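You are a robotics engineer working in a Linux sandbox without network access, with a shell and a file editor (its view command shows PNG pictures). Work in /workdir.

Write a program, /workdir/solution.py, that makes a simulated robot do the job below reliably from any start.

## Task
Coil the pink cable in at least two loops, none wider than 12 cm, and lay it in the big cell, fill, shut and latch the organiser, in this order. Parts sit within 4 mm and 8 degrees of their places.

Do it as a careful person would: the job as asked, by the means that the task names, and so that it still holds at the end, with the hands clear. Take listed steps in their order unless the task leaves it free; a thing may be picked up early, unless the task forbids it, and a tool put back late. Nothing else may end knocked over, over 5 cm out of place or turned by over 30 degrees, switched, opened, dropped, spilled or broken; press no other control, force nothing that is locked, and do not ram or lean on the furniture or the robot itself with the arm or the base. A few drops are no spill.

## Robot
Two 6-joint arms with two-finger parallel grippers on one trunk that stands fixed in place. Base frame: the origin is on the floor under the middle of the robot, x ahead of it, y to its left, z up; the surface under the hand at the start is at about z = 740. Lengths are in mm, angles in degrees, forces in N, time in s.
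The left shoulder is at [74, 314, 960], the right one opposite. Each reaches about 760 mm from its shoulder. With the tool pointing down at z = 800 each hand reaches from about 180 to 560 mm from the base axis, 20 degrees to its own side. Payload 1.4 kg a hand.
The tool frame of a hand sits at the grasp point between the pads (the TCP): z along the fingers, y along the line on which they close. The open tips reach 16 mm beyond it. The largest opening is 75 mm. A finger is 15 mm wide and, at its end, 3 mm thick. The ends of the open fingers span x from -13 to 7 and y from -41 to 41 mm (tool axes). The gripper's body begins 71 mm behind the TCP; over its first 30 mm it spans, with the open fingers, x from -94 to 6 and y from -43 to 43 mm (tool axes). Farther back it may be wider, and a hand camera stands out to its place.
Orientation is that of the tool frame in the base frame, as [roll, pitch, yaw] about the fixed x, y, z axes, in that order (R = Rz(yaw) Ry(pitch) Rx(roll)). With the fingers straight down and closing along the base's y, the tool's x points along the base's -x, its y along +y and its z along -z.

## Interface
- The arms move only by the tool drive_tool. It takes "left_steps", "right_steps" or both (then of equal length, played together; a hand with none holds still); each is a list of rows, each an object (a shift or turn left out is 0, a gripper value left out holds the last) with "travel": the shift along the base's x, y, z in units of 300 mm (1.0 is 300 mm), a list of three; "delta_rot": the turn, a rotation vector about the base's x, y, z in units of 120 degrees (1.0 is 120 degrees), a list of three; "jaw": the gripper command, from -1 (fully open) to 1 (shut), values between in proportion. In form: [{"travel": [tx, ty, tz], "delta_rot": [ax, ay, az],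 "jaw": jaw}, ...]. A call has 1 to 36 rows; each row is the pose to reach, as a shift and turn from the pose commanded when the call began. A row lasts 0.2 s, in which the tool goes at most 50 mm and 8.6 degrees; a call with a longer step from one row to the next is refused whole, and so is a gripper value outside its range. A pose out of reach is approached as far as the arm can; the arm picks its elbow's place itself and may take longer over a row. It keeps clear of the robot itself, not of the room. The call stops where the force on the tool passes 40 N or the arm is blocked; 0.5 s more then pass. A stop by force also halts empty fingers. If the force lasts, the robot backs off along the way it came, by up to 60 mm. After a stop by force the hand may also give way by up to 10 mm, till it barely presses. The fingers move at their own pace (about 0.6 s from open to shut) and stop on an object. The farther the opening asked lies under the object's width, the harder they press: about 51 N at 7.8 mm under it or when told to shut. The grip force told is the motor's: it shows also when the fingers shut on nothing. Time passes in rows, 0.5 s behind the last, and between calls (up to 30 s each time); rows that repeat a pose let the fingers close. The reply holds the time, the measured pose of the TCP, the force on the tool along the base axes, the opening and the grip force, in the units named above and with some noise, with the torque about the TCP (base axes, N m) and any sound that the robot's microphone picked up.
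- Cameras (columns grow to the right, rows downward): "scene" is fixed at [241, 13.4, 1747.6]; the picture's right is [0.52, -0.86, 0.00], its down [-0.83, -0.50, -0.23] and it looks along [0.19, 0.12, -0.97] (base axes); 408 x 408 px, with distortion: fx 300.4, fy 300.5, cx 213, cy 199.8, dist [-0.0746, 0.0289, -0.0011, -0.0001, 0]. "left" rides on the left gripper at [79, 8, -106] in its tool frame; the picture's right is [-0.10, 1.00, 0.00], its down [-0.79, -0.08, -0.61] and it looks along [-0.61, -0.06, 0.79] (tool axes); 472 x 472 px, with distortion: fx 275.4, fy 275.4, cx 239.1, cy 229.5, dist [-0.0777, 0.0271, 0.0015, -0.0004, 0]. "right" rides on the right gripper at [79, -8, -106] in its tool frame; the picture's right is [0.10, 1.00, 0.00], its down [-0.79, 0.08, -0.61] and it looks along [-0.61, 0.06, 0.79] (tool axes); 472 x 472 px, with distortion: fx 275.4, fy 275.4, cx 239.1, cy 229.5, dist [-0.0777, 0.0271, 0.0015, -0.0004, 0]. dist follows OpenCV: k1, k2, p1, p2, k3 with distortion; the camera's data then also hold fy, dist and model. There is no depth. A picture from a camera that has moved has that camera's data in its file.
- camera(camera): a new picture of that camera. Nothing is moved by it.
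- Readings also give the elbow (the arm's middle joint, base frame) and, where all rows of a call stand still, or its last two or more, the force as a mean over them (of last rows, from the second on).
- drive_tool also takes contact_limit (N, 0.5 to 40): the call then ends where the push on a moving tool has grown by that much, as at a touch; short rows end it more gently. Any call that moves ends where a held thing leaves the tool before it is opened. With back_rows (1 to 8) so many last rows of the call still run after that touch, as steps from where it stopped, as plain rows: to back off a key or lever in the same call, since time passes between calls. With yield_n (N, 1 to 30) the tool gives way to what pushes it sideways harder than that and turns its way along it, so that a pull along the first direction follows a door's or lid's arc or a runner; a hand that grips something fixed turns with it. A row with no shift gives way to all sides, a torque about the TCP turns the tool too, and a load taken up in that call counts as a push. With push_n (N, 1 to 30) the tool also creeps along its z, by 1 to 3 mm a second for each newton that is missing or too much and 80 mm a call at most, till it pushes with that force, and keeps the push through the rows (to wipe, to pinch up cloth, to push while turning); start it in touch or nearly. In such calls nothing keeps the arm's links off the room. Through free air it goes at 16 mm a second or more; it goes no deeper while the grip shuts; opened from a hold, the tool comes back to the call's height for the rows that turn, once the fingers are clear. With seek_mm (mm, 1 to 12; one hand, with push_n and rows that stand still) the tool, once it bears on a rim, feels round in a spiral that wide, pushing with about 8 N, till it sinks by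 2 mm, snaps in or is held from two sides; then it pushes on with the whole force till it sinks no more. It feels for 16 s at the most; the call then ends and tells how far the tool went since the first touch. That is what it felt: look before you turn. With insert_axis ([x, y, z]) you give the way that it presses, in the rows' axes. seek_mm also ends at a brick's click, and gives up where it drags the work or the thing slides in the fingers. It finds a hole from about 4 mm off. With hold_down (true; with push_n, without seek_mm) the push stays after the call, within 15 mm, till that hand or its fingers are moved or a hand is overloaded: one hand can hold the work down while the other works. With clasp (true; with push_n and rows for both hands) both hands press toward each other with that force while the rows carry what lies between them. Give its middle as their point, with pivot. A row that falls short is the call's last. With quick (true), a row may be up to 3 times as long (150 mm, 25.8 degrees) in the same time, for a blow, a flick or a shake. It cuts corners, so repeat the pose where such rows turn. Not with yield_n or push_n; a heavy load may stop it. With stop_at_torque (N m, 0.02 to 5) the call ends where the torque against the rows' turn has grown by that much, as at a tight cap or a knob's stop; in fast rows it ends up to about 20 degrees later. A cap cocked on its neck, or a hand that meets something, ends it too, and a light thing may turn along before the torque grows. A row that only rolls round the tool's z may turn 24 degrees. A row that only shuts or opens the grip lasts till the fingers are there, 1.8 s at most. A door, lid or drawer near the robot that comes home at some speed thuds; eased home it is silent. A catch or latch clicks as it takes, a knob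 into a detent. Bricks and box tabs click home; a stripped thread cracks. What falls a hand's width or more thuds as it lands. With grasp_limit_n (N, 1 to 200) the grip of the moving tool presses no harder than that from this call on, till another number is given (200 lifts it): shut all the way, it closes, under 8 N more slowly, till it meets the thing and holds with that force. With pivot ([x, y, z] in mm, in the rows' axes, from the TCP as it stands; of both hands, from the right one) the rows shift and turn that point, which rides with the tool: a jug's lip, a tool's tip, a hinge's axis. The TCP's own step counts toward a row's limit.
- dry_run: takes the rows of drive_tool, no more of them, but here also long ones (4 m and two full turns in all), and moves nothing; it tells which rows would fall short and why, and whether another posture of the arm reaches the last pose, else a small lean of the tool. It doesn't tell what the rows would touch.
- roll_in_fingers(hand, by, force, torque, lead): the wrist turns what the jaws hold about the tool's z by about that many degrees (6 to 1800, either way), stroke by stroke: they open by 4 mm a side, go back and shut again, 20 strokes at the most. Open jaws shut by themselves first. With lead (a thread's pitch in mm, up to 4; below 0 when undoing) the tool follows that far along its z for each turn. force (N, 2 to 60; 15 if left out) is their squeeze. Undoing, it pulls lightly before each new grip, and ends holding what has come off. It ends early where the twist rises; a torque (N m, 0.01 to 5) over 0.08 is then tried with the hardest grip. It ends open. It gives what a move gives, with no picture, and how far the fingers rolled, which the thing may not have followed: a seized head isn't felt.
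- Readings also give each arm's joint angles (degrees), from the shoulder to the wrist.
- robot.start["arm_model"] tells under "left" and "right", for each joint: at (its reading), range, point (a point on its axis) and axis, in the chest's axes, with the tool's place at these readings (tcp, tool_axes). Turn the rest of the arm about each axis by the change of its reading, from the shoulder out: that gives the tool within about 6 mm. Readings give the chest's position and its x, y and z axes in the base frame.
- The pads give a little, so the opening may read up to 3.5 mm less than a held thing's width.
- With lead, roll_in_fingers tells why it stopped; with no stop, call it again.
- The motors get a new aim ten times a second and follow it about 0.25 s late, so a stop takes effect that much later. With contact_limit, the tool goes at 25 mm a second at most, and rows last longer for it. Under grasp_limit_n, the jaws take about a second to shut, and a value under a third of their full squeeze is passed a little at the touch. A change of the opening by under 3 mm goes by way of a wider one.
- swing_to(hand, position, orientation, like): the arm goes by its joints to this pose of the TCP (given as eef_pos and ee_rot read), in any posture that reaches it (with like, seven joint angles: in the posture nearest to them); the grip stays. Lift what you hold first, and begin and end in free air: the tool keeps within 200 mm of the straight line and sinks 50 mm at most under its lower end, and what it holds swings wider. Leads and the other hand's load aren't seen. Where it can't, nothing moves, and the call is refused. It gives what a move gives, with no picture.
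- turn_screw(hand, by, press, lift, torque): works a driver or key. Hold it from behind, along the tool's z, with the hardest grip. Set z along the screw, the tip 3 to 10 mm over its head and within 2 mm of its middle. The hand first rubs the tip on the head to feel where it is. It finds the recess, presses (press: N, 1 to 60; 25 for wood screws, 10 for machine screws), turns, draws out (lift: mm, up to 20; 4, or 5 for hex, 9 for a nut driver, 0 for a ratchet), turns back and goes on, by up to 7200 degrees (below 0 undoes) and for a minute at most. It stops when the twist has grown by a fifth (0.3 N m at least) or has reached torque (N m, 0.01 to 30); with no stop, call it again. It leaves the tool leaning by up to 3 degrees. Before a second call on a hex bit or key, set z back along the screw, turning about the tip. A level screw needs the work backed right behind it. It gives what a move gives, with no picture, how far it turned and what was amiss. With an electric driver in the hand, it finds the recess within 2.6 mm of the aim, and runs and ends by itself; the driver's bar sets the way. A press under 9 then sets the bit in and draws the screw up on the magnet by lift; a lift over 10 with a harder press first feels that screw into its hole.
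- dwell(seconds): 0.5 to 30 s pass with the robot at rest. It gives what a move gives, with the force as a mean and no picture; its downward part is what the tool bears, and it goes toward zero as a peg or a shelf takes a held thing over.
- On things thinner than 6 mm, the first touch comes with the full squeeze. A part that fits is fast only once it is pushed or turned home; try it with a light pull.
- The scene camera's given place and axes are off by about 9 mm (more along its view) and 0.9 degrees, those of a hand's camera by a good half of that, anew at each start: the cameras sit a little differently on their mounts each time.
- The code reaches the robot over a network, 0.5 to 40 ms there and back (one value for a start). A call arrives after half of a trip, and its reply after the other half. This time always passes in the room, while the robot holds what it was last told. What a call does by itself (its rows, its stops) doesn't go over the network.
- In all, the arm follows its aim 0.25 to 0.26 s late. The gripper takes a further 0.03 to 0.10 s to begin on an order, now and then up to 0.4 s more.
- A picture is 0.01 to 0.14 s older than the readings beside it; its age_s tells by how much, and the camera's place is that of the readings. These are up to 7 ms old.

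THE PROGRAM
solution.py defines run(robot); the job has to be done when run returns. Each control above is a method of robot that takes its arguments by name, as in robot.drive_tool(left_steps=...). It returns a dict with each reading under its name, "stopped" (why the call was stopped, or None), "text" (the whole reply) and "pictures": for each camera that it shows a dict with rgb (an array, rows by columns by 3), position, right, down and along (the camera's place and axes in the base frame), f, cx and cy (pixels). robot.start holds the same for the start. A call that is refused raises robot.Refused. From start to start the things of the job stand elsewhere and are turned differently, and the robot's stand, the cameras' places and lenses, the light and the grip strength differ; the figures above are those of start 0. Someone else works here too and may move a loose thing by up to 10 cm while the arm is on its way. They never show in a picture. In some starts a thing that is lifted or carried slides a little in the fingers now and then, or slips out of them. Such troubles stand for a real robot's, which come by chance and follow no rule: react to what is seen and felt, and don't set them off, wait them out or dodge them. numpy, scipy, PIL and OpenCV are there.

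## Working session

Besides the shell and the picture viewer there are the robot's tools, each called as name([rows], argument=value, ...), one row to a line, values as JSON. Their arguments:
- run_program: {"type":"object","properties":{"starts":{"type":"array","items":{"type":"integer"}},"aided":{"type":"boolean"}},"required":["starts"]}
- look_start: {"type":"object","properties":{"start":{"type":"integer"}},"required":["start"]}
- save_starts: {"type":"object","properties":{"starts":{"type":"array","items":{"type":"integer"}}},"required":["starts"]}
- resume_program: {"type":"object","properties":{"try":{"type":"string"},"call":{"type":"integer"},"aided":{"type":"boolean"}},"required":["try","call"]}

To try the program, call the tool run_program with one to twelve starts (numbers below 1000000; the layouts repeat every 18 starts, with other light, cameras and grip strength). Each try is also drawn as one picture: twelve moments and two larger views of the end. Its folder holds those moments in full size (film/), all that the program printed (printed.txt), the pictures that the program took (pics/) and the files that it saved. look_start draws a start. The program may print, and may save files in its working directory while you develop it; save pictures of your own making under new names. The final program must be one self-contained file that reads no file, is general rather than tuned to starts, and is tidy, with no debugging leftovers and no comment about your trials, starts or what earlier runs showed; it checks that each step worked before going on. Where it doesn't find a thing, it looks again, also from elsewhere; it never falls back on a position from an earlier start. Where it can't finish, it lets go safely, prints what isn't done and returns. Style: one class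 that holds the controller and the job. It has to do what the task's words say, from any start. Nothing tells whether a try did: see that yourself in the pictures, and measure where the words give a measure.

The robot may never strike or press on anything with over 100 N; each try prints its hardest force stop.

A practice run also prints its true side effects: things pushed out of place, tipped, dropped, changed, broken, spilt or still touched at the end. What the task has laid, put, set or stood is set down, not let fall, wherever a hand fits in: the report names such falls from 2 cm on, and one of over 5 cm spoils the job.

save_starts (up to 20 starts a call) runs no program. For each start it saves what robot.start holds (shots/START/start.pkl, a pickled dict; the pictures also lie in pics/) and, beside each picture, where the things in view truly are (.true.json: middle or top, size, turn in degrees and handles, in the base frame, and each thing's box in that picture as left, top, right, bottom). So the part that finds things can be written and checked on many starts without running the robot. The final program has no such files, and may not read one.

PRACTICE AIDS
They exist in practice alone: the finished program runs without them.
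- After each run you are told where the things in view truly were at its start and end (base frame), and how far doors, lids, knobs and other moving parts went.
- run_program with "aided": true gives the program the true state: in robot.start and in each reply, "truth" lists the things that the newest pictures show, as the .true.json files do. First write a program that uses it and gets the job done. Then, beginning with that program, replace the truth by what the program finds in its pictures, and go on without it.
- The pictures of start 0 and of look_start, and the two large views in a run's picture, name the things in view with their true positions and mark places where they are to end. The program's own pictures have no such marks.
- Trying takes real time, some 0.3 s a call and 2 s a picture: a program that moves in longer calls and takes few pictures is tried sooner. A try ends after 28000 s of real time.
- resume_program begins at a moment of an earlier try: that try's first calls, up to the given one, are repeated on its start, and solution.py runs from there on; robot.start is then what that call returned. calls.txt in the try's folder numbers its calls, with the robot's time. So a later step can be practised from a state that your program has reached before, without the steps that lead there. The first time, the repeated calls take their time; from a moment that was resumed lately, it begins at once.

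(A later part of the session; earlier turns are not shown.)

View /workdir/v/a.png

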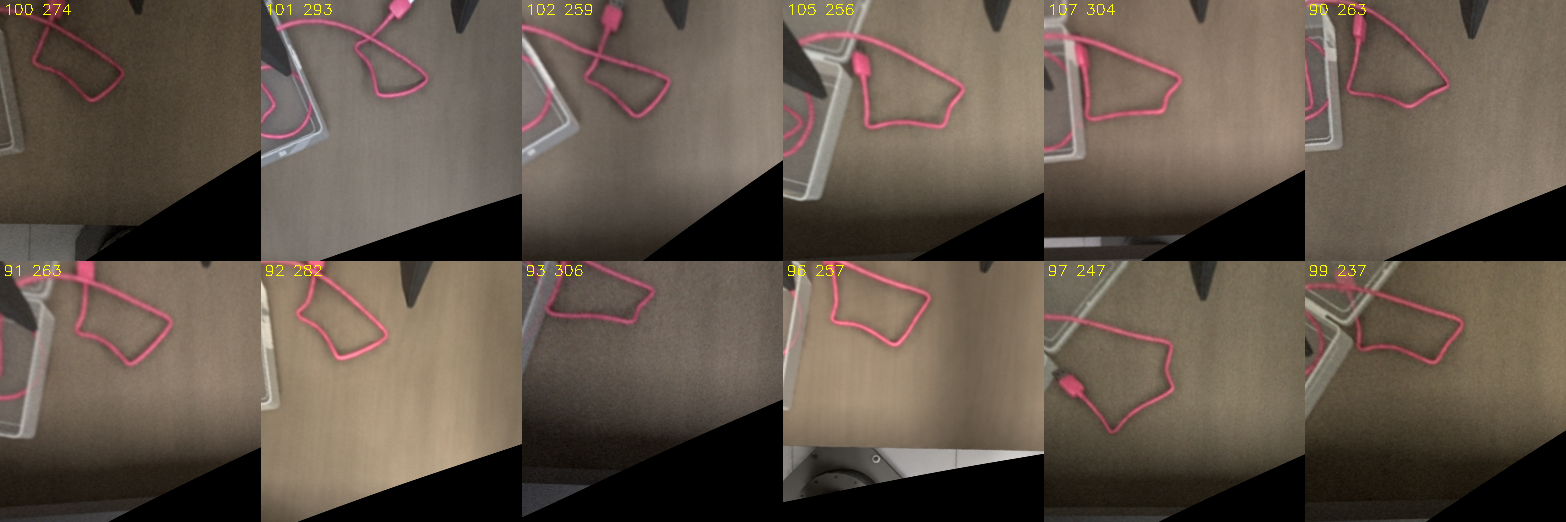

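```bash
cd /workdir && wc -l dev/job.py && sed -n 1,420p dev/job.py
```

```text
1820 dev/job.py
"""Coil the pink cable, pack the cable organiser, shut it and latch it."""
from itertools import product

import cv2
import numpy as np
from scipy import ndimage as ndi
from scipy.spatial.transform import Rotation

HANDS = ('left', 'right')
SIDE = {'left': 1, 'right': -1}
OTHER = {'left': 'right', 'right': 'left'}
JOINTS = [0, 1, 3, 4, 5, 6]         # the joints that move, among the seven readings
TABLE = 740.0
RIM = 767.0                         # top of the organiser's walls
TIP = 16.0                          # the fingertips reach this far beyond the TCP
CAMERA = np.array([79.0, 0.0, -106.0])
HINGE = 66.0                        # behind the middle of the big cell
LID_OPEN = 188.4
PAD = np.array([0.0, 0.0, 13.0])    # where the fingertips pinch, in the tool frame
CABLE = 885.0
ELBOW_BENT = 34.0                   # the least bend of the elbow that keeps the arm from being stretched
MAP_CENTRE, MAP_HALF = np.array([400.0, -180.0]), np.array([280, 460])
OUTLINE = np.array([[90, 7, -126], [90, -7, -126], [-88, 46, -72], [-88, -46, -72], [-3, 51, -56], [-3, -51, -56],
                    [0, 22, 5], [0, -22, 5], [-57, 27, -173], [-57, -27, -173], [-100, 0, -165]], float)
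BALLS = np.array([[-3, 0, 8, 12], [-12, 0, -15, 20], [-25, 0, -42, 30], [-15, 22, -86, 25], [-15, -22, -86, 25],
                  [-70, 22, -86, 25], [-70, -22, -86, 25], [-44, 0, -135, 42], [-44, 0, -190, 45], [-95, 0, -165, 35],
                  [-44, 0, -250, 45], [85, 0, -118, 28], [40, 0, -115, 20]], float)
FINGER = np.array([[7, 39, 16], [7, 55, -40], [7, 60, -60], [-60, 38, -60], [-9, 38, 14]], float)
LEANS = np.array([lean for lean in product(range(-48, 49, 8), repeat=2) if np.hypot(*lean) < 52])
MIDDLE = 408.0
WHITE_PLUG = np.array([-3.5, 11.3, 752.0])      # where the white cable is gripped, from its middle
HOLES = np.array([14.5, 11.5, 758.0])           # between the two holes in that plug's shell
LATCHES = {'left': 89.0, 'right': -23.0}        # how far left of the big cell each hand's latch sits
SMALL_CELL = np.array([100.5, -31.5, 0.0])      # the empty one, as (left, back) from the big cell
RELEASE = np.array([-1.1, 1.5, 0.0])            # makes up for how the white cable shifts as it is let go
PITCH = -12                         # how the left hand leans as it takes the middle of the cable
PLUG_WIDTH = {1: 11.0, -1: 16.5}    # of the half that is laid round to the left, and of the other
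LOBES = {1: dict(kinks=((40, 138), (102, 121), (164, 121)), grip=136, drop=-77, aside=-15, anchor=(55, 25, 45), yaw=12,
                 hold=((50, 34), (52, 20), (32, 19)),
                 path=[(45, -47, 202, 295), (55, 8, 165, 490), (41, -9, 131, 478), (-10, -44, 107, 507), (1, -35, 16, 437), (-16, 17, 12, 503)]),
         -1: dict(kinks=((34, 150), (90, 134), (146, 121)), grip=120, drop=-85, aside=14, anchor=(8, 20, 45), yaw=32,
                  hold=((54, 39), (52, 20), (28, 15)),
                  path=[(24, -25, 231, 297), (5, -19, 167, 412), (-7, -59, 79, 396), (-67, 22, 70, 406), (-62, 17, 82, 439), (-20, 1, 10, 424)])}


def turn(axis, degrees):
    """Rotation matrix about 'x', 'y', 'z' or a unit vector."""
    axis = np.eye(3)['xyz'.index(axis)] if isinstance(axis, str) else np.asarray(axis, float)
    x, y, z = axis
    cross = np.array([[0, -z, y], [z, 0, -x], [-y, x, 0]])
    angle = np.radians(degrees)
    return np.eye(3) + np.sin(angle) * cross + (1 - np.cos(angle)) * cross @ cross


def spin(vector):
    """Rotation matrix of a rotation vector in degrees."""
    return Rotation.from_rotvec(vector, degrees=True).as_matrix()


def twist(matrix):
    """Rotation vector, in degrees, of a rotation matrix."""
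    return Rotation.from_matrix(matrix).as_rotvec(degrees=True)


def facing(yaw, lean=0.0, roll=0.0):
    """Tool axes with the fingers down, the camera behind them as seen along yaw, and the tips leaning ahead."""
    return turn('z', yaw) @ turn('y', -lean) @ turn('x', roll) @ np.diag([-1.0, 1.0, -1.0])


def heading(degrees):
    return np.array([np.cos(np.radians(degrees)), np.sin(np.radians(degrees))])


def bearing(vector):
    return np.degrees(np.arctan2(vector[1], vector[0]))


def wrap(degrees):
    return (degrees + 180.0) % 360.0 - 180.0


def lid_point(along, depth, angle=LID_OPEN):
    """(back, height) of a point of the lid, `along` from the hinge and `depth` outside its rim."""
    c, s = heading(angle)
    return HINGE - along * c + depth * s, RIM + along * s + depth * c


def frame(right, left, near, far):
    """The four sides of a rectangle that runs from right to left, and between two (back, height) points."""
    near, far = np.array(near, float), np.array(far, float)
    trim = 4 * (far - near) / np.linalg.norm(far - near)
    return [((right + 4, *near), (left - 4, *near)), ((right + 4, *far), (left - 4, *far)),
            ((right, *(near + trim)), (right, *(far - trim))), ((left, *(near + trim)), (left, *(far - trim)))]


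def lid_lines(angle):
    """Bright lines of the lid: its rim, and the ridge on its top."""
    return np.array(frame(-67, 133.2, lid_point(2.2, 0.9, angle), lid_point(127.4, 0.9, angle))
                    + frame(-54.9, 121.6, lid_point(12.5, 7, angle), lid_point(116.5, 7, angle)))


def organiser_lines():
    """Bright lines of the open organiser as (left, back, height) from the middle of the big cell."""
    lines = frame(-67, 133.5, (-63, RIM), (63, RIM))
    lines += [((66.9, -61, 766.2), (66.9, 61, 766.2)), ((69, 0, 766.2), (131.5, 0, 766.2))]
    lines += frame(-54.9, 121.6, (-50.6, 741.2), (50.6, 741.2))
    return np.vstack([lines, lid_lines(LID_OPEN)])


def bundle_pattern():
    """Points on and round the strapped white cable, as (left, back, height) from its middle, and how bright each is."""
    left, back = np.mgrid[-32:33, -32:33].reshape(2, -1) * 1.0
    radius = np.hypot(left, back)
    shade, height = np.select([radius < 17, radius < 26.5], [0.15, 0.65], 0.3), np.where(radius < 28, 750.0, 747.0)
    for right_end, left_end, front, rear, top, bright in ((-4, 4, -26, -17, 752, 0.0), (-13, 7, 2, 18, 758.5, 1.0),
                                                          (8, 19, 4, 15, 758, 0.25), (-22, -13, 8, 11, 757, 0.9),
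                                                          (-7, 8, -18, -8, 758, 1.0), (-13, -8, -17, -9, 757, 0.25),
                                                          (8, 18, -15, -12, 757, 0.9)):
        inside = (left >= right_end) & (left <= left_end) & (back >= front) & (back <= rear)
        shade[inside], height[inside] = bright, top
    return np.c_[left - 1, back + 1, height][radius < 32], shade[radius < 32]


BUNDLE, BUNDLE_SHADE = bundle_pattern()
LINES = organiser_lines()
RIM_LINES, BODY_LINES = 6, 10       # how many of the lines belong to the rim, and to the body


class Job:
    """The controller of the two arms and the job that they do."""

    class Failed(Exception):
        """A step could not be finished."""

    def __init__(self, robot):
        self.robot = robot
        self.reply = robot.start
        chest = np.array(robot.start['chest position'], float)
        self.arm = {}
        for hand in HANDS:
            model = robot.start['arm_model'][hand]
            axes = np.array(model['axis'], float)[JOINTS]
            self.arm[hand] = dict(
                at=np.array(model['at'], float)[JOINTS], range=np.array(model['range'], float)[JOINTS],
                points=np.array(model['point'], float)[JOINTS] + chest,
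                axes=axes / np.linalg.norm(axes, axis=1)[:, None], tcp=np.array(model['tcp'], float) + chest,
< truncated lines 189-202 >
...-------------------------------------------------------- kinematics

    def chain(self, hand, angles):
        """Tool pose at these joint angles, with a point on each joint's axis and that axis."""
        arm = self.arm[hand]
        rot, shift, points, axes = np.eye(3), np.zeros(3), [], []
        for point, axis, change in zip(arm['points'], arm['axes'], angles - arm['at']):
            points.append(rot @ point + shift)
            axes.append(rot @ axis)
            step = turn(axis, change)
            shift = rot @ (point - step @ point) + shift
            rot = rot @ step
        return rot @ arm['tcp'] + shift, rot @ arm['tool'], np.array(points), np.array(axes)

    def solve(self, hand, pos, rot, margin=2.0, seed=None, loose=False):
        """Joint readings that truly put the tool at this pose, or None; if loose, as near to the pose as they get."""
        arm, offset, lever = self.arm[hand], self.error[hand][:6], 60 if loose else 150
        low, high = np.maximum(arm['range'][:, 0] + margin, [-180, -180, ELBOW_BENT, -180, 0, -180]), arm['range'][:, 1] - margin
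        if seed is None:
            base = bearing(pos[:2] - arm['points'][0, :2]) * arm['axes'][0, 2]
            wrist = wrap(bearing(-rot[:2, 0]) - base * arm['axes'][0, 2]) * np.sign(arm['axes'][5, 2])
            seed = [base, 25, 95, 55, 90, wrist]
        angles = np.clip(seed, low, high)
        for _ in range(30):
            p, r, points, axes = self.chain(hand, angles + offset)
            miss = np.r_[pos - p, np.radians(twist(rot @ r.T)) * lever]
            size = np.linalg.norm(miss)
            if size < 0.1:
                return angles
            jac = np.vstack([np.cross(axes, p - points).T, axes.T * lever])
            pull = jac.T @ miss
            jac[:, (angles <= low) & (pull < 0) | (angles >= high) & (pull > 0)] = 0
            step = np.linalg.solve(jac.T @ jac + (400 if loose else 25) * np.eye(6), jac.T @ miss * min(1, 100 / size))
            angles = np.clip(angles + np.degrees(step), low, high)
        return angles if loose else None

    def reachable(self, hand, pos, rot, margin=4.0):
        """Whether the arm reaches this pose with the hand clear of the robot's platform and of the other hand."""
        if self.platform_gap(pos, rot) < -8 or self.hand_gap(pos, rot, *self.pose(OTHER[hand])) < 10:
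            return False
        angles = self.solve(hand, np.asarray(pos, float), rot, margin)
        if angles is None:
            return False
        read = self.chain(hand, angles)[:2]
        return self.platform_gap(*read) > 4 and self.hand_gap(*read, *self.reading(OTHER[hand])) > 18

    @staticmethod
    def platform_gap(pos, rot):
        points = pos + OUTLINE @ rot.T
        return np.hypot(np.maximum(points[:, 0] - 143, 0), np.maximum(np.abs(points[:, 2] - 827) - 25, 0)).min() - 34

    @staticmethod
    def hand_gap(pos, rot, other_pos, other_rot):
        ours, theirs = pos + BALLS[:, :3] @ rot.T, other_pos + BALLS[:, :3] @ other_rot.T
        return (np.linalg.norm(ours[:, None] - theirs, axis=2) - BALLS[:, 3:] - BALLS[:, 3]).min()

    def angles(self, hand):
        return np.array(self.reply[hand + '_joint angles'], float)[JOINTS]

    def reading(self, hand):
        return (np.array(self.reply[hand + '_eef_pos'], float),
                Rotation.from_euler('xyz', self.reply[hand + '_ee_rot'], degrees=True).as_matrix())

    def corrected(self, hand, angles, pos, rot):
        """Where something on the hand truly is that is read at this pose."""
        p0, r0, _, _ = self.chain(hand, angles)
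        p1, r1, _, _ = self.chain(hand, angles + self.error[hand][:6])
        fix = r1 @ r0.T
        return p1 + fix @ (pos - p0), fix @ rot

    def pose(self, hand):
        return self.corrected(hand, self.angles(hand), *self.reading(hand))

    def opening(self, hand):
        return self.reply[hand + '_grip_width']

    # ---------------------------------------------------------------- motion

    def swivel(self, hand, angles):
        """How far the first and the last joint together turn a hand about the vertical."""
        signs = np.sign(self.arm[hand]['axes'][:, 2])
        return angles[0] * signs[0] + angles[5] * signs[5]

    def path(self, hand, start, pos, rot, step, angle):
        """Joint readings along the way to a true pose: on a straight line if the arm allows, else by the joints."""
        end = self.solve(hand, pos, rot, 1.5)
        if end is None:
            end = self.solve(hand, pos, rot, 1.5, start, loose=True)
        (p0, r0, _, _), (p1, r1, _, _) = (self.chain(hand, angles + self.error[hand][:6]) for angles in (start, end))
        total = r1 @ r0.T
        yaw = bearing([total[0, 0] + total[1, 1], total[1, 0] - total[0, 1]])
        wanted = self.swivel(hand, end) - self.swivel(hand, start)
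        yaw = wanted + wrap(yaw - wanted)       # the way round that the wrist's range allows
        tilt = twist(turn('z', -yaw) @ total)
        swing = np.hypot(abs(yaw) + abs(tilt[2]), np.linalg.norm(tilt[:2]))
        shares = np.linspace(0, 1, int(max(np.linalg.norm(p1 - p0) / step, swing / angle)) + 2)[1:]
        plain = start + shares[:, None] * (end - start)
        straight = [self.solve(hand, p0 + (p1 - p0) * share, turn('z', yaw * share) @ spin(tilt * share) @ r0, 1.0, seed)
                    for share, seed in zip(shares, plain)]
        return list(plain) if any(angles is None for angles in straight) else straight

    def drive(self, hand, *goals, step=45.0, angle=8.0, jaw=None, hold=0, **options):
        """Take a hand through true poses (position, axes), then hold for some rows; False if it stops or falls short."""
        way, poses = [self.aims[hand]], [self.command[hand]]
        for pos, rot in goals:
            way += self.path(hand, way[-1], np.array(pos, float), rot, step, angle)
        for angles in way[1:]:
            (p0, r0), (p1, r1, _, _) = poses[-1], self.chain(hand, angles)
            p1[0] += max(0.0, 4 - self.platform_gap(p1, r1))
            swing = twist(r1 @ r0.T)
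            count = int(max(np.linalg.norm(p1 - p0) / 49.5, np.linalg.norm(swing) / 8.5)) + 1
            poses += [(p0 + (p1 - p0) * share, spin(swing * share) @ r0) for share in np.arange(1, count + 1) / count]
        self.aims[hand], self.target[hand] = way[-1], self.chain(hand, way[-1] + self.error[hand][:6])[:2]
        poses = poses[1:] + poses[-1:] * hold
        grip = {} if jaw is None else {'jaw': float(np.clip(1 - jaw / 37.5, -1, 1))}
        for part in np.array_split(np.arange(len(poses)), (len(poses) + 21) // 22):
            p0, r0 = self.command[hand]
            rows = [dict(travel=list((poses[k][0] - p0) / 300), delta_rot=list(twist(poses[k][1] @ r0.T) / 120), **grip)
                    for k in part]
            self.reply = self.robot.drive_tool(**{hand + '_steps': rows}, **options)
            self.command[hand] = poses[part[-1]]
            self.clicks += 'click' in self.reply['text']
            self.heard()
            behind = np.linalg.norm(self.reading(hand)[0] - self.command[hand][0])
            if self.reply['stopped'] or 'out of reach' in self.reply['text'] or behind > 45:
                self.note('short:', round(behind), [l[l.find('row'):] for l in self.reply['text'].split('\n') if 'row' in l])
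                self.resume(hand)
                return False
        return True

    def resume(self, hand):
        """Take the place where a hand stands as the one that it was sent to."""
        self.command[hand], self.target[hand], self.aims[hand] = self.reading(hand), self.pose(hand), self.angles(hand)

    def move(self, hand, pos=None, rot=None, **options):
        pos = self.target[hand][0] if pos is None else pos
        rot = self.target[hand][1] if rot is None else rot
        return self.drive(hand, (pos, rot), **options)

    def grip(self, hand, width, hold=0, **options):
        """Open to this width; 0 shuts the fingers with their full squeeze."""
        return self.move(hand, jaw=width, hold=hold, **options)

    def park(self, hand):
        """Take a hand up and out to its own side."""
        pos, home = self.pose(hand)[0], np.array([280, 440 * SIDE[hand], 950])
        if pos[2] < 880:
            self.rise(hand, 890)
        if np.linalg.norm(self.target[hand][0] - home) > 1:
            self.move(hand, home, facing(10 * SIDE[hand]))

    def rise(self, hand, height):
        """Go straight up to this height."""
        return self.move(hand, np.r_[self.target[hand][0][:2], height])

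    def tip(self, hand):
        pos, rot = self.pose(hand)
        return pos + rot @ PAD

    def resting(self, hand, point, rot, width, surface):
        """Place of the TCP with the pads round a point and the lowest corner of the fingers on a surface."""
        low = TIP * -rot[2, 2] + 6 * abs(rot[2, 0]) + width / 2 * abs(rot[2, 1])
        return np.r_[np.asarray(point)[:2] - (rot @ PAD)[:2], surface + low + self.level[hand]]

    def lower(self, hand, pos, firmly):
        """Go down to a place, or onto what is just above it; gives how far above it that is, and the joints' give."""
        self.move(hand, pos + [0, 0, 9], step=20)
        lag, above = np.clip(self.pose(hand)[0] - self.target[hand][0], -8, 8), np.inf
        for deeper in (4, 8, 12, 16, 20)[:5 if firmly else 3]:
            self.move(hand, pos - lag - [0, 0, deeper], step=5, hold=1)
            before, above = above, self.pose(hand)[0][2] - pos[2]
            if before - above < 1.6 if firmly else above + deeper > 2.0:
                break
        return above, lag

    def pinch(self, hand, point, rot, width, surface=TABLE, firmly=True, gently=False):
        """Set the open fingertips lightly on the surface round a point and shut them; gives the opening."""
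        pos = self.resting(hand, point, rot, width, surface)
        self.move(hand, pos + [0, 0, 45], rot, jaw=width)
        above, lag = self.lower(hand, pos, firmly)
        self.level[hand] += np.clip(above, -4, 1) * firmly
        if gently:
            self.move(hand, pos - lag + [0, 0, min(above, 1) - 2], jaw=0, hold=5, grasp_limit_n=5)
        shut = 0 if gently or rot[2, 2] < -0.94 else 1.3        # leaning tips would crush a cable into their corner
        self.move(hand, pos - lag + [0, 0, min(above, 1) - 2 - firmly], jaw=shut, hold=3, grasp_limit_n=200)
        return self.opening(hand)

    # ---------------------------------------------------------------- pictures

    def picture(self, hand):
        """A picture of a hand's camera with the joint readings that go with it."""
        self.reply = {**self.reply, **self.robot.camera(camera=hand)}
        shot = self.reply['pictures'][hand]
        rgb = np.asarray(shot['rgb'], np.float32)
        view = dict(hand=hand, rgb=rgb, angles=self.angles(hand), tool=self.reading(hand),
                    focal=np.array([shot['f'], shot['fy']]), middle=np.array([shot['cx'], shot['cy']]),
                    dist=np.array(shot['dist'], float), pos=np.array(shot['position'], float),
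                    rot=np.array([shot['right'], shot['down'], shot['along']], float).T,
                    pink=3 * (rgb @ np.float32([1, -1.5, 0.5])) / (rgb.sum(2) + 30),
                    bright=np.log(cv2.GaussianBlur(0.6 * rgb[..., 2] + 0.4 * rgb[..., 1], (0, 0), 0.7) + 25))
        pos, rot = self.pose(hand)
        for side in (-1, 1) if self.opening(hand) > 70 else ():
            cv2.fillConvexPoly(view['pink'], np.int32(self.project(view, pos + FINGER * [1, side, 1] @ rot.T)), np.nan)
        return view

    def camera(self, view):
        """True place and axes of the camera that took a view."""
        hand, error = view['hand'], self.error[view['hand']]
        pos, rot = self.corrected(hand, view['angles'], view['pos'], view['rot'])
        tool = self.chain(hand, view['angles'] + error[:6])[1]
        return pos + tool @ error[6:9], spin(tool @ error[9:]) @ rot

    def project(self, view, points, camera=None):
        """Pixels of points in the base frame; those out of sight land outside the picture."""
        pos, rot = camera or self.camera(view)
        local = (np.asarray(points, float) - pos) @ rot
        x, y = (local[..., k] / np.maximum(local[..., 2], 1e-3) for k in (0, 1))
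        r2 = np.minimum(x * x + y * y, 3.0)
        k1, k2, p1, p2, k3 = view['dist']
        radial = 1 + r2 * (k1 + r2 * (k2 + r2 * k3))
        bent = np.stack([x * radial + 2 * p1 * x * y + p2 * (r2 + 2 * x * x),
                         y * radial + 2 * p2 * x * y + p1 * (r2 + 2 * y * y)], -1)
        return np.where((r2 < 3.0)[..., None], bent * view['focal'] + view['middle'], -99.0)

    def overhead(self, view, layer, centre, half, height, yaw=0.0, cell=1.0, fill=0.0):
        """A layer of a view on a level plane: rows run along yaw, columns to the left of it."""
        rows, cols = (np.arange(-(n // cell), n // cell + 1) * cell for n in np.broadcast_to(half, 2))
        flat = centre[:2] + rows[:, None, None] * heading(yaw) + cols[None, :, None] * heading(yaw + 90)
        pixels = self.project(view, np.dstack([flat, height(flat) if callable(height) else np.full(flat.shape[:2], height)])).astype(np.float32)
        return cv2.remap(layer, pixels[..., 0], pixels[..., 1], cv2.INTER_LINEAR, borderValue=fill)

    def aim(self, hand, point, yaw=0.0, lean=0.0, roll=0.0, height=920.0, tilt=np.eye(3)):
        """A reachable pose, leaning more if need be, whose camera has the point in the clear part of its picture."""
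        for extra in (0, 10, 20, 30, 40):
            rot = tilt @ facing(yaw, lean + extra, roll)
            eye, ray = rot @ CAMERA, rot @ np.array([-0.28, 0.0, 0.96])
            pos = np.r_[point[:2] - eye[:2] + ray[:2] * (height + eye[2] - TABLE) / ray[2], height]
            if (pos + rot @ [-130, 0, -130])[0] < 570 and self.reachable(hand, pos, rot):
                return pos, rot
        return None

    def look(self, hand, point, **how):
        """A picture of a place on the table, or None if the hand cannot take it that way."""
        goal = self.aim(hand, np.asarray(point, float), **how)
        if goal is None or not self.move(hand, *goal, jaw=75, hold=1):
            return None
        return self.picture(hand)

    def radial(self, hand, point):
        """Heading from the arm's first axis to a point."""
        return bearing(np.asarray(point)[:2] - self.arm[hand]['points'][0, :2])

    # ---------------------------------------------------------------- the organiser and the calibration

    def placed(self, points, box=None):
        """Base-frame place of (left, back, height) points of the organiser."""
        box = self.box if box is None else box
        points = np.asarray(points, float)
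        flat = box[:2] + points[..., :1] * heading(box[2] + 90) + points[..., 1:2] * heading(box[2])
        return np.concatenate([flat, points[..., 2:] + sum(box[3:])], -1)
```

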